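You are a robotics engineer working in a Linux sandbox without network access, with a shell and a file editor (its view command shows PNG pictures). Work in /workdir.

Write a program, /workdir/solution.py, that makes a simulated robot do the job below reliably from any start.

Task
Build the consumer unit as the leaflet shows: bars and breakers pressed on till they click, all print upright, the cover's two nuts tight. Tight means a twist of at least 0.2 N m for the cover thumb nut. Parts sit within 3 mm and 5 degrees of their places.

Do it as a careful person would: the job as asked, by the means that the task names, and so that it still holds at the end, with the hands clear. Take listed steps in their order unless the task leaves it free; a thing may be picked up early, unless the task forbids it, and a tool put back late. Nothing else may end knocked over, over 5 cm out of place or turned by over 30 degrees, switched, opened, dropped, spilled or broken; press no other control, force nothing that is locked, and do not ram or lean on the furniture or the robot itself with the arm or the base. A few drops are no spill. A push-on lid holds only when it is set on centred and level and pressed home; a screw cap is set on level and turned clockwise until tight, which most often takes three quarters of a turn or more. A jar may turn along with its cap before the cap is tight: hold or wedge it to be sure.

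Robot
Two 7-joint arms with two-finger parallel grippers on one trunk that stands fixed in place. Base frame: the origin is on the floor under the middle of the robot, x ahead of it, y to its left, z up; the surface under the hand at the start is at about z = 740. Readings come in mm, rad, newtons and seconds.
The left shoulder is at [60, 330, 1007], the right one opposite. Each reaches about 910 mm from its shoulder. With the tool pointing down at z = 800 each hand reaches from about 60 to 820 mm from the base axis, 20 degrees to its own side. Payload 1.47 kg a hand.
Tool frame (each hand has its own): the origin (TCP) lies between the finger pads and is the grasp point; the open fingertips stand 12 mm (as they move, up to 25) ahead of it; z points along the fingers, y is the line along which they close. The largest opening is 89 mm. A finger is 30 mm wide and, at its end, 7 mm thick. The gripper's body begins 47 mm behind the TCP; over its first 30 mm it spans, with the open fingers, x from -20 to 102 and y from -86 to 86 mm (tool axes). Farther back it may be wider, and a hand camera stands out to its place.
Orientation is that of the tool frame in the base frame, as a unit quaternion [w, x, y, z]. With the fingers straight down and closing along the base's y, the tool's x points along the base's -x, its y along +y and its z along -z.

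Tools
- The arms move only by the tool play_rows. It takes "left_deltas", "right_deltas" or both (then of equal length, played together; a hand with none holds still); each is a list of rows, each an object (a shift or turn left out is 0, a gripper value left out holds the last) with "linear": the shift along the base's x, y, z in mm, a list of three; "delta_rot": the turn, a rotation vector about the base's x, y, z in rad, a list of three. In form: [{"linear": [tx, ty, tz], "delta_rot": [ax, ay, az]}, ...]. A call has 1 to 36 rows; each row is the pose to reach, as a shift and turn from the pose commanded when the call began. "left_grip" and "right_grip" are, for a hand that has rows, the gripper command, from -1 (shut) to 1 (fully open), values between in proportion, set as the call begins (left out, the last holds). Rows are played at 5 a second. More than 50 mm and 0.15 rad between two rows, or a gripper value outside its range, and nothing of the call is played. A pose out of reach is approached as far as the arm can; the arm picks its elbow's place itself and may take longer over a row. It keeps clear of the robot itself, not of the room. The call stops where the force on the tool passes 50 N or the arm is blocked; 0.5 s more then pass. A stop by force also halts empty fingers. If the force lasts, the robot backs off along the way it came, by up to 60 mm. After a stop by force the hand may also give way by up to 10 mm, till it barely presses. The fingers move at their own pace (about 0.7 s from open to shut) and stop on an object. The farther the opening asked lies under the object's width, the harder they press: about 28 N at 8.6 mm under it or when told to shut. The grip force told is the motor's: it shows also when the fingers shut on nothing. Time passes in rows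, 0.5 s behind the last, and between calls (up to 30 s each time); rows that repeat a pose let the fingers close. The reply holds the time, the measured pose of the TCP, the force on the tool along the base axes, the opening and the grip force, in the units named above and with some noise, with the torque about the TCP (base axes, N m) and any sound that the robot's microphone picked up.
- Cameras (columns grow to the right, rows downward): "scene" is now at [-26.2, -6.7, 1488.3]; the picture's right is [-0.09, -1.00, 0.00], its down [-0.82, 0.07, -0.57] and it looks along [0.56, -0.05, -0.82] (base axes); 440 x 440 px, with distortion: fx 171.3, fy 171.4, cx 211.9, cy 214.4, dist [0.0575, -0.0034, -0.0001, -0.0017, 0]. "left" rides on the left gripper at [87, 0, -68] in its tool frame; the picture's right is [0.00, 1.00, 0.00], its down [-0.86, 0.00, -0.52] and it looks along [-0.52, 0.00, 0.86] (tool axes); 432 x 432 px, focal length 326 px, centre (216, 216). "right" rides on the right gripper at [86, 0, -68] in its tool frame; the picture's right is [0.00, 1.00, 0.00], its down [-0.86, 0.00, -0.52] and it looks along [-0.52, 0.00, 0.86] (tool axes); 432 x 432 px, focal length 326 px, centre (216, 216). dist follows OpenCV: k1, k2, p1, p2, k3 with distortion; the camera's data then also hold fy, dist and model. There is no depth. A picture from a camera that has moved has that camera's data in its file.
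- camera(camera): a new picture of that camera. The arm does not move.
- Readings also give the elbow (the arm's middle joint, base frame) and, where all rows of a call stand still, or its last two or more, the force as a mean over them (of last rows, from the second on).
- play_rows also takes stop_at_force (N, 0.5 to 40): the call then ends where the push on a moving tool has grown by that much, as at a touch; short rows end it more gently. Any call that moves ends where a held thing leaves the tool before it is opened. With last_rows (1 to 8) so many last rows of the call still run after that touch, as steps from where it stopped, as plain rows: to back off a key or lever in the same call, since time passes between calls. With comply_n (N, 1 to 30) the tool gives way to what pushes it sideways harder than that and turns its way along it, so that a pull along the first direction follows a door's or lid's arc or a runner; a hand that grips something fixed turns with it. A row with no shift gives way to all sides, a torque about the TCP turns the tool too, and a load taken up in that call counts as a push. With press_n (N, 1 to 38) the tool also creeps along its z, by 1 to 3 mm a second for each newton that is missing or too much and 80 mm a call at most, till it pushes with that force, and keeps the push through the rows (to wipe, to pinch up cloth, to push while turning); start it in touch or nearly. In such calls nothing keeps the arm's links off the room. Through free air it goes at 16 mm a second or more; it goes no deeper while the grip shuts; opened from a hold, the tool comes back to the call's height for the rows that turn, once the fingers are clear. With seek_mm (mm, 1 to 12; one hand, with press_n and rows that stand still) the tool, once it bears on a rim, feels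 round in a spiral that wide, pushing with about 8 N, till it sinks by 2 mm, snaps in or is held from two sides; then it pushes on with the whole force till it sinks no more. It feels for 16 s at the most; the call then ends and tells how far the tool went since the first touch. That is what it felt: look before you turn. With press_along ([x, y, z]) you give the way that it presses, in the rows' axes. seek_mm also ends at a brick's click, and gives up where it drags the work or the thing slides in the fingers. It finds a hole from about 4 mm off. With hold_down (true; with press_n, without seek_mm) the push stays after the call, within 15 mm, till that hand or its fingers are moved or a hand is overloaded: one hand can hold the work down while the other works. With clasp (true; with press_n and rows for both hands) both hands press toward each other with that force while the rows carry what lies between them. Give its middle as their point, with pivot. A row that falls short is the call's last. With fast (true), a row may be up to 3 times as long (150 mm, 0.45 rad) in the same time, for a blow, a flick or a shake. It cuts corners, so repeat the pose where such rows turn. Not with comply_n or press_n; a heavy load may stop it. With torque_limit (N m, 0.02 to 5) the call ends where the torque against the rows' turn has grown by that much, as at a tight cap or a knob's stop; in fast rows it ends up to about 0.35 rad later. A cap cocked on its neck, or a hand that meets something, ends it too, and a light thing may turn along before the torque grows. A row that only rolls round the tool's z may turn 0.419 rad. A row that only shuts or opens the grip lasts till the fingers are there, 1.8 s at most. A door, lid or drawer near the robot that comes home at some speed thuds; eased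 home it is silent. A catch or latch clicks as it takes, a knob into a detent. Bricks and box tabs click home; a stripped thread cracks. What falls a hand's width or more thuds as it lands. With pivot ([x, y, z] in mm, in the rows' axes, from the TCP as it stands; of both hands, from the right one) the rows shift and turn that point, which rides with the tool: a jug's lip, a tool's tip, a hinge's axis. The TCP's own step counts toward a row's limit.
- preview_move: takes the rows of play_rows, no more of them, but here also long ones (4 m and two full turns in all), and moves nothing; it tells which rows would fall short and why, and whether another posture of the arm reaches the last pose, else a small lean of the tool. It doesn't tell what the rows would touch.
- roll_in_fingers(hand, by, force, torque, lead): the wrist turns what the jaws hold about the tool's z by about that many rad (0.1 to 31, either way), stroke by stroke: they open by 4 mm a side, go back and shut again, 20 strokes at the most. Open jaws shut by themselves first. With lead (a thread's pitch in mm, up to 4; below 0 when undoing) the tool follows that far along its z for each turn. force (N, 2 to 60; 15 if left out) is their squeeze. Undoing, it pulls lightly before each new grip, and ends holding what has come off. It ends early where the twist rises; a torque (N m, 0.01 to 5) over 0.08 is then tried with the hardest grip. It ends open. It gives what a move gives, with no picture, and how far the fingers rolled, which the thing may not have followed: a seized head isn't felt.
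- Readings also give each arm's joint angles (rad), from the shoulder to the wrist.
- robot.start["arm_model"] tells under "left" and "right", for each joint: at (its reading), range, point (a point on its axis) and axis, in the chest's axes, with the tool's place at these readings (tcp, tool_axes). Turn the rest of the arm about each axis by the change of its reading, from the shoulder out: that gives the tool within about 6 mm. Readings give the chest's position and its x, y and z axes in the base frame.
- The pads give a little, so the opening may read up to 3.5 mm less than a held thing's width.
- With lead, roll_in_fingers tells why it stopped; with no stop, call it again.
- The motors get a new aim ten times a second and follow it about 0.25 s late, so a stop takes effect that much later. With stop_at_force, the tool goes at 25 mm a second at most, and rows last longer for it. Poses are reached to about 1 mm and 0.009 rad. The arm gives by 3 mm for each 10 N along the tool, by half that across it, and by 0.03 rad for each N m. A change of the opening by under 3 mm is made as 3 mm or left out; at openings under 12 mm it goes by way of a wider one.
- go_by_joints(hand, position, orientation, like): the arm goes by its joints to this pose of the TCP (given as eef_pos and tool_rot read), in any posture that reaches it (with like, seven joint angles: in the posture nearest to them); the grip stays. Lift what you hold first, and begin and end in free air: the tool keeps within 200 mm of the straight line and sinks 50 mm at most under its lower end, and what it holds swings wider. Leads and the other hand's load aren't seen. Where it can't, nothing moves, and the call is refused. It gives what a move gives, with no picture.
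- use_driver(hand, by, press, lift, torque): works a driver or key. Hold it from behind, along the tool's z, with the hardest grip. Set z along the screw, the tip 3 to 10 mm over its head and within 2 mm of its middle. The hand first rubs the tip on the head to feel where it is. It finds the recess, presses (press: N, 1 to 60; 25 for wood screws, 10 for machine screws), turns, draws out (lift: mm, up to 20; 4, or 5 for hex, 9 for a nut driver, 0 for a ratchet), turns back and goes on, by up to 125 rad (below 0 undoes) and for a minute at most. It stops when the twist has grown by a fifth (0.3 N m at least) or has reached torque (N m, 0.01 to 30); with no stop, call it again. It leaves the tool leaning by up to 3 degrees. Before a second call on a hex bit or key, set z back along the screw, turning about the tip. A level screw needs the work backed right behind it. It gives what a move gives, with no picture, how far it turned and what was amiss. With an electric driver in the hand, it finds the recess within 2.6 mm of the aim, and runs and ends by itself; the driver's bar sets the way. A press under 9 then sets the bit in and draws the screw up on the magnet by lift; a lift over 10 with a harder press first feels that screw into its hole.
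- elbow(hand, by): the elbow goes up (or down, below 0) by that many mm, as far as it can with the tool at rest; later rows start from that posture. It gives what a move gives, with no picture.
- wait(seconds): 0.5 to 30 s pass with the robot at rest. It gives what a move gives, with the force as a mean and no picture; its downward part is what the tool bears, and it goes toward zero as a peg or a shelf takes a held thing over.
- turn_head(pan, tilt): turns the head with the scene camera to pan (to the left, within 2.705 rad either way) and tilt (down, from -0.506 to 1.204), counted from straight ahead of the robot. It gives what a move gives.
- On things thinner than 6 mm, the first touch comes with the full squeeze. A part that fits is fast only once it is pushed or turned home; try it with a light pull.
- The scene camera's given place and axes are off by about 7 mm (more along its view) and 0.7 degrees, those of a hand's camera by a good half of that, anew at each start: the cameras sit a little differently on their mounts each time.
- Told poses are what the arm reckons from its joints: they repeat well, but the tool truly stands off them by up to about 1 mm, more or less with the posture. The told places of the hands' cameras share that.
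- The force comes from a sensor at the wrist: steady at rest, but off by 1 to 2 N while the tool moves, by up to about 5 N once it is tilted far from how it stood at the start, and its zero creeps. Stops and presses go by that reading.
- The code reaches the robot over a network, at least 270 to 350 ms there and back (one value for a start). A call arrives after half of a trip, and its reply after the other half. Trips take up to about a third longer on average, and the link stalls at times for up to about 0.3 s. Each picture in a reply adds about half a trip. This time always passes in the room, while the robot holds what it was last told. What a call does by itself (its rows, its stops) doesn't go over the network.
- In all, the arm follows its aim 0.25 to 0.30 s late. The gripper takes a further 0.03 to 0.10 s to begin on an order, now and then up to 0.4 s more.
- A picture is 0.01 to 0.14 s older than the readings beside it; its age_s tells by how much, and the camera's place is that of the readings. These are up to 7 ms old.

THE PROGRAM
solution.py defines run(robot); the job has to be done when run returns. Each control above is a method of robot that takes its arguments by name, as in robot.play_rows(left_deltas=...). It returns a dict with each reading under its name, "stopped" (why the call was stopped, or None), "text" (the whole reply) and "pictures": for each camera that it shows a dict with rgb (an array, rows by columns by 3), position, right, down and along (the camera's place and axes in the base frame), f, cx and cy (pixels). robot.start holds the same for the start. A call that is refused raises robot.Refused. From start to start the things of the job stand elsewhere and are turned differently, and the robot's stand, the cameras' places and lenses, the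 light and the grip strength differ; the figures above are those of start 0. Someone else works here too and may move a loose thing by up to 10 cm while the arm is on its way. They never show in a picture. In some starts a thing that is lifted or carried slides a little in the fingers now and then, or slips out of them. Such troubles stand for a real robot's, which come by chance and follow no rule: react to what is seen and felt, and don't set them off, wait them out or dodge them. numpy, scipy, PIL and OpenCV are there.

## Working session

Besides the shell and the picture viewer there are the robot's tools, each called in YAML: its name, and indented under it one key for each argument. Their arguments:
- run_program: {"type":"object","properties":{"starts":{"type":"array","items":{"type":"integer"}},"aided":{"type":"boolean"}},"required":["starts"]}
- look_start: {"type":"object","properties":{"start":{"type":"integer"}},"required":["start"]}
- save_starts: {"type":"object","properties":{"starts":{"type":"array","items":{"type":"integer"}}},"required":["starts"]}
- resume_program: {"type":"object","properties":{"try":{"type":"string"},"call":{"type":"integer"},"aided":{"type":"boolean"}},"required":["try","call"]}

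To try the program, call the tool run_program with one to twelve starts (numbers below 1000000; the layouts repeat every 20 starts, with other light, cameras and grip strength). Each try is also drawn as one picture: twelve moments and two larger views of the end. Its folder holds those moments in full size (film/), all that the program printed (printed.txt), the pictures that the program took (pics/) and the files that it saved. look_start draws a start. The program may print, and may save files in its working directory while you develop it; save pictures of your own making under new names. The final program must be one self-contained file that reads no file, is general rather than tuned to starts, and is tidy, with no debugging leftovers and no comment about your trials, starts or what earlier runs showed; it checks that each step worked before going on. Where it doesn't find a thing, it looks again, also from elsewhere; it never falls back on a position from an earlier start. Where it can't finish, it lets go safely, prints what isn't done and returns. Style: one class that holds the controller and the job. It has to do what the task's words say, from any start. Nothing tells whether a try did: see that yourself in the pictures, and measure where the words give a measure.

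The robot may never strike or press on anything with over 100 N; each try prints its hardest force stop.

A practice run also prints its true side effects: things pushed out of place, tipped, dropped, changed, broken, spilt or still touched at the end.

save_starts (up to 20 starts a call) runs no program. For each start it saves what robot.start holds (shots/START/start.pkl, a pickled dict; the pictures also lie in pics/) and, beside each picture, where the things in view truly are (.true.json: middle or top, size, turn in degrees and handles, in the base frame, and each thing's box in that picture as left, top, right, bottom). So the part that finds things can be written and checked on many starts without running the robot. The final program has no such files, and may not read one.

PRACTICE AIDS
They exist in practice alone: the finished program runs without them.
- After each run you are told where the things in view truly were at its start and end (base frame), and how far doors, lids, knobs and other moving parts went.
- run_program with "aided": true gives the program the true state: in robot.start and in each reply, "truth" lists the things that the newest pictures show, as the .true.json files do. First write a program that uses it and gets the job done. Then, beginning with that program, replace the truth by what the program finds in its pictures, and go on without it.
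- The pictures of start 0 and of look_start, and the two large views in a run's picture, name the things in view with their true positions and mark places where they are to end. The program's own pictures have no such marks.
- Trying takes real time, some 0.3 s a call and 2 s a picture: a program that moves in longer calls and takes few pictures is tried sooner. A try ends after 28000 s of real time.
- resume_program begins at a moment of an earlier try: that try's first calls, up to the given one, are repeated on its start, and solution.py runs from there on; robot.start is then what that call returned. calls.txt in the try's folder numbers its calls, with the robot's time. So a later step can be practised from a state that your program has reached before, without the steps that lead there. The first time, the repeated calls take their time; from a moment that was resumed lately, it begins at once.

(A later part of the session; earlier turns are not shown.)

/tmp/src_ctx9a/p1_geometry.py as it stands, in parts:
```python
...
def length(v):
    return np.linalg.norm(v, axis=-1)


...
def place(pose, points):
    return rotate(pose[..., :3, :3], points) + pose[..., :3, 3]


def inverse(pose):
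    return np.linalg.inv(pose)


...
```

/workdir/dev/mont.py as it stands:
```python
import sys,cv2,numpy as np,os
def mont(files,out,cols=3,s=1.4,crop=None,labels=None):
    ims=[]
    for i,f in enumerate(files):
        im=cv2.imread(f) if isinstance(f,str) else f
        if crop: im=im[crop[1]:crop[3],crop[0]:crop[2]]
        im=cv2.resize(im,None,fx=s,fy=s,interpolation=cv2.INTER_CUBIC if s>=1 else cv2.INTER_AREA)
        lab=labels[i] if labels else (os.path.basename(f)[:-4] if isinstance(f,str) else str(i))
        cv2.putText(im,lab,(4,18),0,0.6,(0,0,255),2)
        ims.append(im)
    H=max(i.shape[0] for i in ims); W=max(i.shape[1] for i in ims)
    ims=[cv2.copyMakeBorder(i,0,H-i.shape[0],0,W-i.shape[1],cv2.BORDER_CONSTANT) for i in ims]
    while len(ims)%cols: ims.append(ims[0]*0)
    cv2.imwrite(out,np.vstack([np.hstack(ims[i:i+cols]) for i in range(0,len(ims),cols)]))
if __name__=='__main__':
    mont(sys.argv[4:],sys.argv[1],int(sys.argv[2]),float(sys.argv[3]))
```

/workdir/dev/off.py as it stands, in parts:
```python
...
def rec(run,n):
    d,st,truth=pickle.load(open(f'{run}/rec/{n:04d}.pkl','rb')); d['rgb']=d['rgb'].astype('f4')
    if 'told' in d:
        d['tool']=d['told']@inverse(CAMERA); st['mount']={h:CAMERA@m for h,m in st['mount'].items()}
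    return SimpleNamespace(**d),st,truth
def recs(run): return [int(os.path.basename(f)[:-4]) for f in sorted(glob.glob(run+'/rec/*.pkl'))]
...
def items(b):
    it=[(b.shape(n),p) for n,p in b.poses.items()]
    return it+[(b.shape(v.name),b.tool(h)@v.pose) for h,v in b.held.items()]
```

```bash
cd /workdir/dev && cat crop.py tr.py; cat > /tmp/tb.py <<'E'
import sys; sys.path.insert(0,'/workdir/dev')
from off import *
run='/workdir/runs/'+sys.argv[1]; last=None
for n in recs(run):
    shot,st,truth=rec(run,n)
    if 'base' not in st['poses']: continue
    for t in truth:
        if 'busbar' in t['name']:
            c=place(inverse(st['poses']['base']),t['centre'])
            if last is None or length(c-last)>1.2: print(n,c.round(1),{k:v for k,v in t.items() if k in('tilt','yaw','turn','turned')}); last=c
E
python /tmp/tb.py 032_start171 | head -40; grep -n "press_n=4" ../runs/032_start171/log.txt | cut -c1-175 | head -20
```

```text
"""crop.py run name size n... : crops around the true place of a thing (name fragment, nearest to the base if several)"""
from off import *
b=builder(); run='/workdir/runs/'+sys.argv[1]; name=sys.argv[2]; R=int(sys.argv[3]); ims=[]
for n in map(int,sys.argv[4:]):
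    shot,st,truth=rec(run,n); b.__dict__.update(st)
    ts=[t for t in truth if name in t['name']]
    ts.sort(key=lambda t: length(np.array(t['centre'])-b.camera(shot)[:3,3]))
    u=b.project(shot,np.array(ts[0]['centre'],float))[0] if ts else np.array([216,216.])
    print(n,[(t['centre'],t['tilt'],t['yaw']) for t in ts])
    s=400/(2*R); M=np.array([[s,0,200-s*u[0]],[0,s,200-s*u[1]]])
    ims.append(cv2.warpAffine(shot.rgb.astype(np.uint8)[:,:,::-1].copy(),M,(400,400),flags=cv2.INTER_CUBIC))
mont(ims,'/tmp/m.png',int(os.environ.get('C',4)),1,labels=sys.argv[4:])
"""tr.py run n... : truth of the parts relative to the true base at shots (n<0: the last)"""
from off import *
run=sys.argv[1]; run='/workdir/runs/'+run if '_' in run else rundir(int(run))
for n in map(int,sys.argv[2:]):
    n=recs(run)[n] if n<0 else n
    shot,st,truth=rec(run,n); base=[t for t in truth if 'unit base' in t['name']][0]
    B=frame(turn(Z,np.radians(base['yaw'])),base['centre'][:2]+[740])
    print(n,'base',base['centre'],base['yaw'],'; '.join('%s %s t%d'%(t['name'].split()[0] if 'unit' not in t['name'] else 'cover',np.round(place(inverse(B),t['centre']),1).tolist(),t['tilt']) for t in truth if t is not base and length(np.array(t['centre'])-base['centre'])<130))
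29 [ -60.9 -192.8   13. ] {'yaw': -89.0, 'tilt': 0}
58 [ -57.6 -190.9   13.2] {'yaw': -89.0, 'tilt': 0}
71 [ -60.3 -190.2   13.2] {'yaw': -89.0, 'tilt': 0}
79 [ -61.2 -189.9  106.2] {'yaw': -89.0, 'tilt': 0}
88 [ -4.5 -82.8   9.2] {'yaw': -74.0, 'tilt': 90}
100 [ -3.  -80.9   9.4] {'yaw': -74.0, 'tilt': 90}
110 [ -3.7 -82.8   9.3] {'yaw': -74.0, 'tilt': 90}
122 [ -2.8 -81.1   9.3] {'yaw': -74.0, 'tilt': 90}
132 [ -0.5 -82.7   9.2] {'yaw': -74.0, 'tilt': 90}
144 [  0.1 -80.9   9.4] {'yaw': -74.0, 'tilt': 90}
154 [  0.5 -82.1   9.3] {'yaw': -74.0, 'tilt': 90}
166 [  1.3 -80.1   9.4] {'yaw': -74.0, 'tilt': 90}
176 [ -0.4 -81.5   9.2] {'yaw': -74.0, 'tilt': 90}
188 [  0.2 -79.8   9.5] {'yaw': -74.0, 'tilt': 90}
198 [  4.1 -80.8   9.2] {'yaw': -74.0, 'tilt': 90}
210 [  4.9 -79.2   9.5] {'yaw': -74.0, 'tilt': 90}
220 [  5.1 -77.9   9.3] {'yaw': -74.0, 'tilt': 90}
232 [  6.2 -76.1   9.4] {'yaw': -74.0, 'tilt': 90}
242 [  4.2 -78.8   9.3] {'yaw': -74.0, 'tilt': 90}
254 [  5.2 -77.1   9.3] {'yaw': -74.0, 'tilt': 90}
264 [  6.2 -78.3   9.3] {'yaw': -74.0, 'tilt': 90}
276 [  7.3 -76.3   9.3] {'yaw': -74.0, 'tilt': 90}
286 [  3.9 -78.9   9.3] {'yaw': -74.0, 'tilt': 90}
298 [  4.9 -76.8   9.4] {'yaw': -74.0, 'tilt': 90}
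308 [  4.8 -79.1   9.3] {'yaw': -74.0, 'tilt': 90}
320 [  6.2 -77.3   9.4] {'yaw': -74.0, 'tilt': 90}
330 [  5.  -77.9   9.3] {'yaw': -74.0, 'tilt': 90}
342 [  5.5 -76.4   9.5] {'yaw': -74.0, 'tilt': 90}
352 [  6.  -78.1   9.3] {'yaw': -74.0, 'tilt': 90}
364 [  6.9 -76.6   9.4] {'yaw': -74.0, 'tilt': 90}
374 [  6.2 -78.4   9.3] {'yaw': -74.0, 'tilt': 90}
386 [  7.  -76.3   9.4] {'yaw': -74.0, 'tilt': 90}
396 [  2.7 -78.6   9.3] {'yaw': -74.0, 'tilt': 90}
419 [  0.8 -81.    9.3] {'yaw': -74.0, 'tilt': 90}
431 [  2.  -79.2   9.4] {'yaw': -74.0, 'tilt': 90}
441 [ -1.  -80.6   9.4] {'yaw': -74.0, 'tilt': 90}
453 [ -0.3 -79.    9.6] {'yaw': -74.0, 'tilt': 90}
463 [  0.3 -80.2   9.3] {'yaw': -74.0, 'tilt': 90}
473 [  1.4 -78.1   9.4] {'yaw': -74.0, 'tilt': 90}
493 [  0.4 -77.1   9.5] {'yaw': -74.0, 'tilt': 90}
118:  #103 t231 l play 27x [-4.2 14.4  0. ] [0. 0. 0.] press_n=4 press_along=[ 0  0 -1] stop_at_force=12 -> [478.5, -176.0, 779.6] F [0.2, 0.1, 0.6] T [0.04, 0.05, -0.01] w 0.
151:  #125 t302 l play 36x [  9.8 -33.6   0. ] [0. 0. 0.] press_n=4 press_along=[ 0  0 -1] stop_at_force=12 -> [481.7, -189.4, 779.6] F [-0.2, -0.3, 1.5] T [0.03, 0.05, 0.01] 
183:  #147 t373 l play 36x [ 30.7 -16.9   0. ] [0. 0. 0.] press_n=4 press_along=[ 0  0 -1] stop_at_force=12 -> [482.1, -186.8, 779.6] F [0.1, 0.4, 0.3] T [0.01, 0.04, -0.01] w
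215:  #169 t442 l play 36x [-9.7 33.6  0. ] [0. 0. 0.] press_n=4 press_along=[ 0  0 -1] stop_at_force=12 -> [479.9, -179.9, 779.7] F [0.0, 0.6, 0.5] T [-0.01, 0.03, -0.01] w 0
247:  #191 t517 l play 27x [  4.2 -14.4   0. ] [0. 0. 0.] press_n=4 press_along=[ 0  0 -1] stop_at_force=12 -> [483.8, -197.2, 779.4] F [-0.1, 2.31, 5.21] T [-0.06, 0.05, 0.0]
279:  #213 t591 l play 27x [14.4  4.2  0. ] [0. 0. 0.] press_n=4 press_along=[ 0  0 -1] stop_at_force=12 -> [496.7, -181.9, 779.4] F [-2.18, 1.25, 3.9] T [-0.04, 0.06, -0.01] 
312:  #235 t661 l play 36x [17.  30.6  0. ] [0. 0. 0.] press_n=4 press_along=[ 0  0 -1] stop_at_force=12 -> [481.6, -183.7, 779.4] F [-1.1, 2.1, 7.0] T [0.3, -0.02, 0.01] w 0.
344:  #257 t728 l play 36x [ 30.6 -16.9   0. ] [0. 0. 0.] press_n=4 press_along=[ 0  0 -1] stop_at_force=12 -> [485.0, -194.9, 779.5] F [0.2, 0.3, 0.8] T [-0.03, 0.01, -0.01] 
376:  #279 t797 l play 36x [16.9 30.6  0. ] [0. 0. 0.] press_n=4 press_along=[ 0  0 -1] stop_at_force=12 -> [483.1, -180.8, 779.2] F [-0.6, 1.2, 2.5] T [0.01, 0.06, -0.02] w 0
408:  #301 t866 l play 27x [14.4  4.2  0. ] [0. 0. 0.] press_n=4 press_along=[ 0  0 -1] stop_at_force=12 -> [478.9, -190.0, 779.3] F [0.5, 0.1, -1.0] T [-0.01, 0.06, -0.01] w 
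440:  #323 t931 l play 27x [  4.2 -14.4   0. ] [0. 0. 0.] press_n=4 press_along=[ 0  0 -1] stop_at_force=12 -> [478.9, -193.3, 779.6] F [-0.1, 0.6, 0.7] T [-0.01, 0.05, -0.01]
473:  #345 t999 l play 27x [14.4  4.2  0. ] [0. 0. 0.] press_n=4 press_along=[ 0  0 -1] stop_at_force=12 -> [482.9, -189.7, 779.5] F [0.0, 0.9, 0.7] T [-0.03, 0.0, 0.0] w 0.00
505:  #367 t1072 l play 36x [ 30.6 -17.    0. ] [0. 0. 0.] press_n=4 press_along=[ 0  0 -1] stop_at_force=12 -> [479.3, -192.8, 779.5] F [0.0, 0.9, 0.3] T [-0.04, 0.03, -0.02]
537:  #389 t1149 l play 27x [-4.2 14.4  0. ] [0. 0. 0.] press_n=4 press_along=[ 0  0 -1] stop_at_force=12 -> [473.8, -178.3, 779.3] F [0.32, -1.18, 4.89] T [-0.08, 0.07, 0.0] 
574:  #412 t1223 l play 27x [-13.1   7.2   0. ] [0. 0. 0.] press_n=4 press_along=[ 0  0 -1] stop_at_force=12 -> [479.8, -179.2, 779.3] F [0.3, 1.3, -0.4] T [-0.07, 0.11, -0.01
609:  #434 t1293 l play 36x [-9.7 33.6  0. ] [0. 0. 0.] press_n=4 press_along=[ 0  0 -1] stop_at_force=12 -> [473.3, -184.5, 779.5] F [0.4, 1.3, -0.6] T [-0.07, 0.09, -0.02] w
642:  #456 t1362 l play 36x [  9.7 -33.6   0. ] [0. 0. 0.] press_n=4 press_along=[ 0  0 -1] stop_at_force=12 -> [475.1, -188.2, 779.6] F [0.7, 0.6, -1.8] T [-0.09, 0.09, -0.02
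672:  #476 t1423 r play 36x [16.9 30.6  0. ] [0. 0. 0.] press_n=4 press_along=[ 0  0 -1] stop_at_force=12 -> [476.0, -184.9, 778.7] F [-0.7, -0.7, -0.3] T [0.11, -0.11, -0.02]
709:  #496 t1497 l play 36x [33.6  9.8  0. ] [0. 0. 0.] press_n=4 press_along=[ 0  0 -1] stop_at_force=12 -> [491.4, -182.2, 779.6] F [0.3, 1.7, 1.3] T [-0.05, 0.07, -0.01] w 
746:  #518 t1565 l play 36x [-9.7 33.6  0. ] [0. 0. 0.] press_n=4 press_along=[ 0  0 -1] stop_at_force=12 -> [474.3, -176.7, 779.3] F [0.0, 2.0, 3.8] T [0.07, 0.15, 0.0] w 0.0
```

```bash
cd /workdir && for r in 032_start170 032_start163 032_start164 031_start167 028_start128; do echo == $r; grep -n "TROUBLE\|tumbled\|-- drag\|plan NONE\|press_n=4 press_along=\[ 0  0 -1\] stop" runs/$r/log.txt | head -24 | cut -c1-215; done; cat dev/hooks3_flip.txt
```

```text
== 032_start170
52:TROUBLE advance the busbar is no longer where it was
132:TROUBLE advance the fingers did not get hold of it
154:TROUBLE advance it has to be taken in another way
190:TROUBLE CHAOS drop earth bar u 0.81 at [  1.  78. 129.]
193:TROUBLE advance it slipped out of the fingers
210:    tumbled earth bar cpu 19.200 [ 521.27 -109.3   749.35  -72.3    65.92  -64.03]
251:TROUBLE advance it slipped out of the fingers
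269:    tumbled earth bar cpu 19.022 [ 521.33 -110.72  749.24  -71.45   64.5   -64.42]
272: -- drag earth bar
281:  #243 t509 l play 27x [  1.8 -14.9   0. ] [0. 0. 0.] press_n=4 press_along=[ 0  0 -1] stop_at_force=12 -> [523.7, -114.1, 781.5] F [-0.5, 0.1, 0.8] T [-0.04, -0.07, 0.02] w 0.000  stopped in row 9 (left hand): 
298:    tumbled earth bar cpu 16.854 [ 521.54 -112.34  748.58   66.61   73.34   74.71]
637:TROUBLE advance the hob breaker is no longer where it was
787:TROUBLE advance it slipped out of the fingers
960:TROUBLE posture [0.71 0.82 0.2  1.27 0.52 1.06 0.12]
962:TROUBLE advance the arm was stopped: stopped (right hand): the held thing left the tool; the commanded pose is now the measured one
964:TROUBLE recover it slipped out of the fingers
1014:TROUBLE advance it slipped out of the fingers
1146:TROUBLE CHAOS drop light breaker u 0.68 at [-117.   -2.  137.]
1149:TROUBLE advance it slipped out of the fingers
1166:    tumbled light breaker cpu 18.423 [ 312.2   -42.3   797.29 -123.48   49.54    7.79]
1310:TROUBLE CHAOS drop cover u 0.89 at [ 43.   1. 105.]
1313:TROUBLE advance it slipped out of the fingers
1328:    tumbled cover cpu 11.293 [ 458.24 -161.98  805.03    6.11    7.04  -83.62]
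1369:TROUBLE advance it does not stand in its place
== 032_start163
47:    plan NONE
48: -- drag busbar
55:  #63 t130 l play 36x [-24.7  24.8  -0. ] [0. 0. 0.] press_n=4 press_along=[ 0  0 -1] stop_at_force=12 -> [355.8, -52.6, 776.4] F [0.72, -1.1, 3.8] T [0.07, -0.04, -0.02] w 0.000  
112:TROUBLE CHAOS drop busbar u 0.90 at [-22. -46. 107.]
115:TROUBLE advance it slipped out of the fingers
135:    tumbled busbar cpu 23.998 [470.24 -79.1  747.04   5.59   0.74 -84.94]
492:TROUBLE advance the hand does not get to its place
658:TROUBLE CHAOS drop oven breaker u 0.73 at [-32.  20. 137.]
661:TROUBLE advance it slipped out of the fingers
676:    tumbled oven breaker cpu 20.888 [515.65 -73.36 791.92  69.64 -68.44 -68.4 ]
1052:TROUBLE CHAOS drop cover u 0.69 at [105.  -6. 109.]
1055:TROUBLE advance it slipped out of the fingers
1070:    tumbled cover cpu 14.565 [ 509.3  -238.14  794.14   13.63   21.71 -114.88]
1248:TROUBLE CHAOS drop second nut u 0.81 at [-31.  45. 112.]
1251:TROUBLE advance it slipped out of the fingers
1267:    tumbled second nut cpu 7.378 NOT FOUND
1323:    tumbled second nut cpu 8.155 [661.21 500.28 750.64  51.75  65.2   54.38]
1330:TROUBLE advance the second nut is no longer where it was
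1347:    tumbled second nut cpu 6.680 [849.62 419.01 748.12  40.01  23.66  55.54]
1354:TROUBLE advance the second nut is no longer where it was
1370:    tumbled second nut cpu 9.248 [682.24 561.52 749.39  63.73 -58.35 -65.1 ]
1406:    tumbled second nut cpu 7.975 NOT FOUND
1441:    tumbled second nut cpu 7.855 NOT FOUND
1471:TROUBLE advance the second nut is no longer where it was
== 032_start164
95:TROUBLE CHAOS drop busbar u 0.96 at [ -9. -54. 107.]
98:TROUBLE advance it slipped out of the fingers
117:    tumbled busbar cpu 23.792 [396.75   0.7  749.08  18.59 -12.24 -85.02]
119:    plan NONE
120: -- drag busbar
128:  #119 t249 r play 27x [15.   0.8  0. ] [0. 0. 0.] press_n=4 press_along=[ 0  0 -1] stop_at_force=12 -> [408.3, 1.0, 801.7] F [-0.55, -0.87, 4.02] T [-0.02, 0.07, 0.02] w 0.000  
179:TROUBLE advance it does not click
242:TROUBLE advance it does not click
333:TROUBLE advance it does not click
402:TROUBLE advance it does not click
471:TROUBLE advance it does not click
563:TROUBLE advance it does not stand in its place
970:TROUBLE CHAOS drop hob breaker u 0.60 at [  5. -36. 127.]
973:TROUBLE advance it slipped out of the fingers
988:    tumbled hob breaker cpu 17.173 [424.87  17.37 771.98 -53.47 -66.07 -38.24]
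1091:TROUBLE posture [ 0.16 -0.21  0.06  2.45  0.4   1.04 -2.08]
1093:TROUBLE advance the arm was stopped: stopped (left hand): the held thing left the tool; the commanded pose is now the measured one
1097:TROUBLE advance it slipped out of the fingers
1516:TROUBLE CHAOS drop first nut u 0.95 at [106.  -8. 114.]
1519:TROUBLE advance it slipped out of the fingers
== 031_start167
223:TROUBLE CHAOS drop neutral bar u 0.61 at [  1. 145. 122.]
226:TROUBLE advance it slipped out of the fingers
436:TROUBLE CHAOS drop earth leakage module u 0.86 at [ 23.   1. 127.]
439:TROUBLE advance it slipped out of the fingers
455:    tumbled earth leakage module cpu 22.365 [ 487.54 -145.58  768.45  -42.    -63.45  -58.59]
527:TROUBLE advance it slipped out of the fingers
549:TROUBLE advance the hob breaker is no longer where it was
571:TROUBLE advance the hob breaker is no longer where it was
628:TROUBLE advance the hob breaker is no longer where it was
1256:TROUBLE CHAOS drop second nut u 0.98 at [-97.  -4. 116.]
1259:TROUBLE advance it slipped out of the fingers
1275:    tumbled second nut cpu 9.722 [ 592.76 -113.    809.36  -48.06  -46.39  102.07]
1287:TROUBLE advance the second nut is no longer where it was
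1305:    tumbled second nut cpu 10.797 [ 405.12 -172.86  807.69   81.65   28.67   10.35]
1307:    plan NONE
1308: -- drag second nut
1318:  #1127 t2202 l play 36x [-35.   0.   0.] [0. 0. 0.] press_n=4 press_along=[ 0  0 -1] stop_at_force=12 -> [372.7, -179.8, 830.1] F [-0.02, 1.19, 1.51] T [-0.23, 0.09, 0.01] w 0.000  
1337:    tumbled second nut cpu 10.005 [ 400.29 -168.61  808.94   59.27  -97.31  119.5 ]
1346:TROUBLE advance it has to be taken in another way
1376:TROUBLE advance it has to be taken in another way
1416:    tumbled second nut cpu 9.062 [441.18  88.69 751.45 -51.8   70.77  12.87]
== 028_start128
115:TROUBLE advance the main switch is no longer where it was
248:TROUBLE CHAOS drop neutral bar u 0.71 at [-37.  81.  92.]
251:TROUBLE advance it slipped out of the fingers
271:    tumbled neutral bar cpu 7.337 NOT FOUND
332:    tumbled neutral bar cpu 6.555 [583.12  40.01 743.28  -0.71  -2.26 158.62]
334:    plan NONE
335: -- drag neutral bar
336:TROUBLE advance no hand can get at it
338:    plan NONE
339: -- drag neutral bar
340:TROUBLE advance no hand can get at it
364:    plan NONE
365: -- drag neutral bar
366:TROUBLE advance no hand can get at it
368:    plan NONE
369: -- drag neutral bar
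370:TROUBLE advance no hand can get at it
372:    plan NONE
373: -- drag neutral bar
374:TROUBLE advance no hand can get at it
398:    plan NONE
399: -- drag neutral bar
400:TROUBLE advance no hand can get at it
402:    plan NONE
# nut flip experiment
def dev_run(p):
    global PARTS
    PARTS = NUTS[:1]
    b = Builder(p); b.explore()
    if 'first nut' not in b.poses: b.search()
    b.laid['first nut'] = -Z; b.note('first nut', b.poses['first nut'])
    def tighten(self, name): log('WOULD TIGHTEN')
    Builder.tighten = tighten
    def after(s, r, t, name, pose):
        if name == 'first nut': log('    noted', pose6(s.poses[name]), 'up', float(s.poses[name][2, 2]), [(t['centre'], t['tilt']) for t in s.robot.truth or [] if 'nut' in t['name']])
    _wrap('note', after)
    b.build()
```

```bash
cd /workdir && sed -n '117,260p' runs/032_start164/log.txt | grep -v "go_b\|shot\|measure base" | cut -c1-220 | sed 's/press_along=\[ 0  0 -1\]//; s/T \[[^]]*\]//'; cd dev; python tr.py 032_start164 $(ls ../runs/032_start164/rec | sed 's/.pkl//' | awk '$1>100 && $1<520' | awk 'NR%3==0')
```

```text
    tumbled busbar cpu 23.792 [396.75   0.7  749.08  18.59 -12.24 -85.02]
== pick @112 busbar []
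    plan NONE
 -- drag busbar
  #113 t232 r play 1x [0. 0. 0.] [0. 0. 0.] right_grip=0.12 -> [280.0, -1.7, 950.0] F [0.38, 0.36, -0.03]  w 49.900  
    measure busbar 1 score 0.897 share 0.939 moved [-0.15 -0.48  0.23 -0.9   0.08 -0.17]
  #117 t238 r play 1x [0. 0. 0.] [0. 0. 0.] right_grip=-1.0 -> [393.2, -0.2, 877.4] F [0.18, 0.56, 0.11]  w 0.000  
  #118 t243 r play 21x [ -0.2  -0.  -80.9] [-0.004  0.001  0.   ] stop_at_force=3 -> [393.0, -0.1, 801.1] F [0.0, 0.3, 0.4]  w 0.000  stopped in row 21 (right hand): the force on the tool changed by a
  #119 t249 r play 27x [15.   0.8  0. ] [0. 0. 0.] press_n=4  stop_at_force=12 -> [408.3, 1.0, 801.7] F [-0.55, -0.87, 4.02]  w 0.000  
  #120 t252 r play 7x [ 0.  0. 92.] [0. 0. 0.]  -> [407.7, 0.7, 892.5] F [0.0, 0.2, -0.1]  w 0.000  
== search @120 []
 -- look_for busbar
  #121 t254 l play 1x [0. 0. 0.] [0. 0. 0.] left_grip=1.0 -> [359.8, 470.2, 1039.5] F [0.45, -0.25, 0.43]  w 88.900  
    measure busbar 4 score 0.576 share 0.987 moved [1.   1.21 3.52 0.97 3.43 1.33]
    measure busbar 4 score 0.576 share 0.987 moved [-1.   -1.21  3.52 -0.97 -3.43  1.33]
    measure leaflet 1 score 0.304 share 0.445 moved [-1.73  5.24  0.    0.    0.    0.06]
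    measure cover 1 score 0.683 share 0.136 moved [-0.63 -2.75 -0.   -0.    0.    0.14]
    measure oven breaker 1 score 0.644 share 0.085 moved [-0.   -0.51 -5.17  7.26  0.    0.  ]
    measure second nut 1 score 0.956 share 0.150 moved [-0.11 -2.41  0.    0.   -0.   -0.  ]
== fasten @131 busbar []
  #133 t280 l play 1x [0. 0. 0.] [0. 0. 0.] left_grip=0.12 -> [397.5, -8.9, 857.0] F [0.31, -0.42, 0.53]  w 49.500  
    measure busbar 4 score 0.669 share 1.000 moved [-0.13  0.43  4.08 -0.83  3.21  1.38]
  #136 t283 l play 1x [0. 0. 0.] [0. 0. 0.] left_grip=-1.0 -> [397.5, -8.9, 857.0] F [0.31, -0.38, 0.53]  w 0.000  
  #137 t285 l play 6x [  0.1  -0.7 -42. ] [ 0.    -0.003 -0.004]  -> [397.5, -9.7, 814.3] F [0.3, -0.5, 0.6]  w 0.000  
  #138 t288 l play 8x [  0.1   0.1 -21.3] [-0.002  0.004  0.003] stop_at_force=4 -> [398.1, -9.9, 799.7] F [0.3, -0.7, 1.1]  w 0.000  stopped in row 8 (left hand): the force on the tool changed by as m
  #139 t290 l play 6x [-0.5  0.2  0. ] [0. 0. 0.] press_n=6  -> [398.4, -10.2, 799.6] F [-0.04, 0.74, 5.84]  w 0.000  
  #140 t292 l play 8x [-1.3  1.2  0. ] [0. 0. 0.] press_n=10  -> [398.3, -10.1, 799.6] F [0.5, -0.19, 10.08]  w 0.000  
  #141 t295 l play 8x [-1.3  1.1  0. ] [0. 0. 0.] press_n=14  -> [397.9, -10.1, 799.6] F [1.13, -0.55, 13.99]  w 0.000  
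  #142 t297 l play 8x [-0.8  1.2  0. ] [0. 0. 0.] press_n=18  -> [398.1, -10.1, 799.6] F [1.08, -0.92, 17.63]  w 0.000  
  #143 t300 l play 8x [-1.1  1.2  0. ] [0. 0. 0.] press_n=22  -> [398.1, -10.0, 799.6] F [1.03, -0.89, 22.15]  w 0.000  
  #144 t302 l play 8x [-1.3  1.2  0. ] [0. 0. 0.] press_n=26  -> [396.9, -10.2, 799.8] F [1.89, -1.26, 25.7]  w 0.000  
  #145 t305 l play 8x [0.6 1.5 0. ] [0. 0. 0.] press_n=30  -> [397.9, -10.2, 799.7] F [0.34, -2.33, 30.1]  w 0.000  
  #146 t307 l play 8x [-1.   1.3  0. ] [0. 0. 0.] press_n=34  -> [397.8, -10.2, 799.7] F [0.79, -2.67, 33.94]  w 0.000  
  #147 t310 l play 8x [-0.8  1.2  0. ] [0. 0. 0.] press_n=38  -> [397.8, -10.2, 799.7] F [0.82, -2.91, 37.73]  w 0.000  
 -- wiggle left
  #148 t318 l play 36x [-0. -0.  0.] [ 0.  0. -0.] press_n=38  pivot=[0. 0. 0.] -> [397.8, -10.1, 799.7] F [0.8, -3.0, 37.7]  w 0.000  
 -- wiggle left
  #149 t326 l play 36x [-0. -0.  0.] [ 0.  0. -0.] press_n=38  pivot=[0. 0. 0.] -> [397.7, -10.1, 799.8] F [1.0, -3.3, 37.2]  w 0.000  
  #150 t329 l play 11x [-1.1  1.5 -4. ] [0. 0. 0.]  -> [397.7, -10.0, 799.8] F [-0.16, -3.71, 43.84]  w 0.000  
  #151 t332 l play 11x [ 2.5 -3.4 -0. ] [0. 0. 0.] press_n=25.33  -> [397.8, -10.1, 799.8] F [1.88, -3.98, 25.61]  w 0.000  
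  #152 t335 l play 11x [ 2.5 -3.4 -0. ] [0. 0. 0.] press_n=12.67  -> [396.5, -9.4, 799.7] F [1.06, -2.49, 12.73]  w 0.000  
  #153 t338 l play 11x [ 2.5 -3.4 -0. ] [0. 0. 0.] press_n=1.9  -> [396.9, -8.6, 799.4] F [0.21, -0.16, 1.56]  w 0.000  
    pressed busbar False
  #154 t340 l play 5x [ 0.  0. 62.] [0. 0. 0.]  -> [396.4, -8.4, 860.3] F [0.5, -0.5, 0.2]  w 0.000  
  #155 t341 l play 1x [0. 0. 0.] [0. 0. 0.] left_grip=0.12 -> [396.5, -8.4, 860.3] F [0.47, -0.55, 0.29]  w 50.400  
    measure busbar 4 score 0.705 share 0.997 moved [-2.2  -0.92  4.41 -1.59  3.21  1.36]
TROUBLE advance it does not click
== pick @157 busbar []
    plan left w 12.000 lean 0.000 tip [ 0.  0. 10.] cpu 0.723
  #158 t345 l play 1x [0. 0. 0.] [0. 0. 0.] left_grip=-0.37 -> [396.4, -8.4, 860.3] F [0.48, -0.55, 0.34]  w 28.400  
    measure busbar 1 score 0.659 share 1.000 moved [-1.93 -0.35  4.19 -0.15  3.19  1.34]
  #162 t349 l play 1x [ 0.  -3.7 -3.6] [0.055 0.008 0.023]  -> [398.2, -13.1, 851.0] F [0.4, -0.1, 0.4]  w 28.400  
  #163 t353 l play 14x [ -1.    3.5 -68.2] [-0.002  0.003 -0.003] stop_at_force=7 -> [396.4, -9.6, 783.1] F [0.1, -0.3, 0.4]  w 28.400  
  #164 t354 l play 1x [0. 0. 0.] [0. 0. 0.] left_grip=-1.0 -> [396.5, -9.7, 783.3] F [0.21, -0.43, 0.37]  w 12.100  
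    gripped off [ 0.43  0.   -0.27  0.    0.25  0.  ] traced 224
  #167 t361 l play 19x [ 0.  0. 92.] [0. 0. 0.] stop_at_force=9 -> [396.5, -9.8, 875.1] F [0.1, -0.2, -0.4]  w 12.100  
    track busbar edges 0.892
== pass_on @169 left ['busbar']
 -- seat left
    track busbar edges 0.892
  #173 t370 l play 16x [  0.    0.3 -77. ] [-0.006  0.001 -0.001] stop_at_force=7 -> [397.4, -10.2, 790.1] F [0.3, -0.1, -0.2]  w 12.100  
    track busbar edges 0.911
  #176 t373 l play 5x [ -0.1   0.  -14. ] [ 0.004 -0.    -0.   ] stop_at_force=4 -> [397.6, -9.8, 788.3] F [0.7, -0.1, 0.4]  w 12.100  stopped in row 3 (left hand): the force on the tool changed by a
  #177 t375 l play 6x [0. 0. 0.] [0. 0. 0.] press_n=10  comply_n=1.5 -> [398.1, -11.4, 783.5] F [0.24, -0.19, 5.57]  w 12.100  
  #178 t377 l play 6x [0. 0. 0.] [0. 0. 0.] press_n=1  comply_n=1.5 -> [397.2, -9.3, 785.9] F [0.46, -0.8, 2.69]  w 12.100  
  #179 t379 l play 1x [0. 0. 0.] [0. 0. 0.] left_grip=-0.62 -> [397.0, -10.3, 785.5] F [0.44, -0.31, 0.98]  w 17.200  
  #180 t381 l play 6x [ 0.  0. 89.] [0. 0. 0.]  -> [397.6, -9.5, 874.2] F [0.3, -0.2, 0.2]  w 17.200  
== fasten @180 busbar []
  #182 t384 l play 1x [0. 0. 0.] [0. 0. 0.] left_grip=0.12 -> [397.4, -9.7, 856.9] F [0.61, -0.31, 0.5]  w 49.900  
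    measure busbar 4 score 0.737 share 1.000 moved [-1.2  -0.51  4.76 -1.12  3.59  0.15]
  #185 t387 l play 1x [0. 0. 0.] [0. 0. 0.] left_grip=-1.0 -> [397.4, -9.7, 856.9] F [0.57, -0.29, 0.48]  w 0.000  
  #186 t389 l play 6x [ -0.4   0.2 -42. ] [-0.     0.003 -0.004]  -> [396.9, -9.6, 815.2] F [0.4, -0.1, 0.6]  w 0.000  
  #187 t391 l play 8x [  0.1   0.1 -22.3] [ 0.    -0.006  0.004] stop_at_force=4 -> [397.6, -10.0, 799.7] F [0.6, -0.3, 0.8]  w 0.000  stopped in row 8 (left hand): the force on the tool changed by as 
  #188 t394 l play 7x [-0.5  0.5  0. ] [0. 0. 0.] press_n=6  -> [397.6, -9.9, 799.6] F [0.45, -0.08, 5.87]  w 0.000  
  #189 t396 l play 7x [-0.8  0.6  0. ] [0. 0. 0.] press_n=10  -> [397.5, -9.9, 799.6] F [0.47, -0.32, 9.79]  w 0.000  
  #190 t398 l play 7x [-0.9  0.6  0. ] [0. 0. 0.] press_n=14  -> [397.5, -9.9, 799.5] F [0.36, 0.94, 13.95]  w 0.000  
  #191 t401 l play 8x [-1.1  1.2  0. ] [0. 0. 0.] press_n=18  -> [397.5, -9.9, 799.5] F [0.51, 0.83, 18.0]  w 0.000  
  #192 t403 l play 8x [-1.3  1.5  0. ] [0. 0. 0.] press_n=22  -> [397.4, -9.8, 799.5] F [0.92, -0.88, 21.45]  w 0.000  
  #193 t406 l play 8x [-1.2  1.   0. ] [0. 0. 0.] press_n=26  -> [397.3, -9.8, 799.5] F [1.01, -1.01, 25.66]  w 0.000  
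  #194 t408 l play 8x [-1.1  1.   0. ] [0. 0. 0.] press_n=30  -> [397.2, -9.8, 799.5] F [1.17, -1.22, 30.14]  w 0.000  
  #195 t410 l play 7x [-1.   0.9  0. ] [0. 0. 0.] press_n=34  -> [397.2, -9.7, 799.5] F [1.51, -1.65, 33.69]  w 0.000  
  #196 t413 l play 7x [-0.9  0.6  0. ] [0. 0. 0.] press_n=38  -> [397.1, -9.7, 799.4] F [1.35, -0.33, 38.26]  w 0.000  
 -- wiggle left
  #197 t421 l play 36x [-0. -0.  0.] [ 0.  0. -0.] press_n=38  pivot=[0. 0. 0.] -> [397.1, -9.8, 799.5] F [1.9, -0.7, 36.9]  w 0.000  
 -- wiggle left
  #198 t429 l play 36x [-0. -0.  0.] [ 0.  0. -0.] press_n=38  pivot=[0. 0. 0.] -> [397.1, -9.8, 799.5] F [2.2, -0.9, 37.1]  w 0.000  
  #199 t432 l play 11x [-1.3  1.2 -4. ] [0. 0. 0.]  -> [396.9, -9.9, 799.4] F [1.28, -0.23, 43.94]  w 0.000  
  #200 t435 l play 11x [ 2.9 -2.6 -0. ] [0. 0. 0.] press_n=25.33  -> [396.5, -9.9, 799.6] F [3.12, -3.07, 25.39]  w 0.000  
  #201 t438 l play 11x [ 2.9 -2.6 -0. ] [0. 0. 0.] press_n=12.67  -> [396.1, -9.1, 799.6] F [2.02, -2.65, 12.65]  w 0.000  
  #202 t441 l play 11x [ 2.9 -2.6 -0. ] [0. 0. 0.] press_n=1.9  -> [395.7, -8.6, 799.6] F [0.18, 0.06, 2.18]  w 0.000  
    pressed busbar False
  #203 t443 l play 5x [ 0.  0. 62.] [0. 0. 0.]  -> [395.8, -7.9, 860.7] F [0.4, -0.3, 0.5]  w 0.000  
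  #204 t444 l play 1x [0. 0. 0.] [0. 0. 0.] left_grip=0.12 -> [395.9, -8.1, 860.9] F [0.45, -0.43, 0.5]  w 49.900  
    measure busbar 4 score 0.721 share 0.977 moved [-1.63 -1.48  3.81 -1.3   2.93  0.51]
TROUBLE advance it does not click
== look_over @206 []
 -- survey
  #207 t448 l play 1x [0. 0. 0.] [0. 0. 0.] left_grip=1.0 -> [395.9, -8.1, 860.9] F [0.45, -0.49, 0.53]  w 88.900  
  #220 t468 r play 1x [0. 0. 0.] [0. 0. 0.] right_grip=1.0 -> [359.7, -470.8, 1039.9] F [0.14, 0.12, -0.12]  w 88.900  
112 base [452.0, -6.0, 776.0] -87.0 insulated [-8.1, -59.7, 22.0] t21
128 base [452.0, -6.0, 776.0] -87.0 insulated [-7.9, -54.7, 21.0] t3
157 base [452.0, -6.0, 776.0] -87.0 insulated [-9.9, -55.6, 21.0] t3
169 base [452.0, -6.0, 776.0] -87.0 insulated [-10.0, -56.6, 113.0] t4
184 base [452.0, -6.0, 776.0] -87.0 insulated [-8.9, -54.6, 21.0] t3
213 base [452.0, -6.0, 776.0] -87.0 insulated [-10.0, -56.6, 21.0] t3
223 base [452.0, -6.0, 776.0] -87.0 insulated [-10.0, -56.6, 21.0] t3
232 base [452.0, -6.0, 776.0] -87.0 insulated [-10.0, -56.6, 21.0] t3
244 base [452.0, -6.0, 776.0] -87.0 insulated [-10.0, -56.6, 113.0] t4
264 base [452.0, -6.0, 776.0] -87.0 insulated [-8.9, -55.6, 21.0] t3
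296 base [452.0, -6.0, 776.0] -87.0 insulated [-11.0, -56.5, 21.0] t3
305 base [452.0, -6.0, 776.0] -87.0 insulated [-10.9, -55.5, 32.0] t5
345 base [452.0, -6.0, 776.0] -87.0 insulated [-12.0, -56.5, 21.0] t3
357 base [452.0, -6.0, 776.0] -87.0 insulated [-11.9, -55.5, 109.0] t5
396 base [452.0, -6.0, 776.0] -87.0 insulated [-11.9, -55.5, 21.0] t3
406 base [452.0, -6.0, 776.0] -87.0 insulated [-11.9, -55.5, 21.0] t3
416 base [452.0, -6.0, 776.0] -87.0 insulated [-11.9, -55.5, 21.0] t3
426 base [452.0, -6.0, 776.0] -87.0 insulated [-11.9, -55.5, 21.0] t3
437 base [452.0, -6.0, 776.0] -87.0 insulated [-10.9, -55.5, 108.0] t5
476 base [452.0, -6.0, 776.0] -87.0 insulated [-10.9, -55.5, 21.0] t3
488 base [452.0, -6.0, 776.0] -87.0 insulated [-11.0, -56.5, 113.0] t4
505 base [452.0, -6.0, 776.0] -87.0 insulated [0.1, -55.1, 18.0] t0
```

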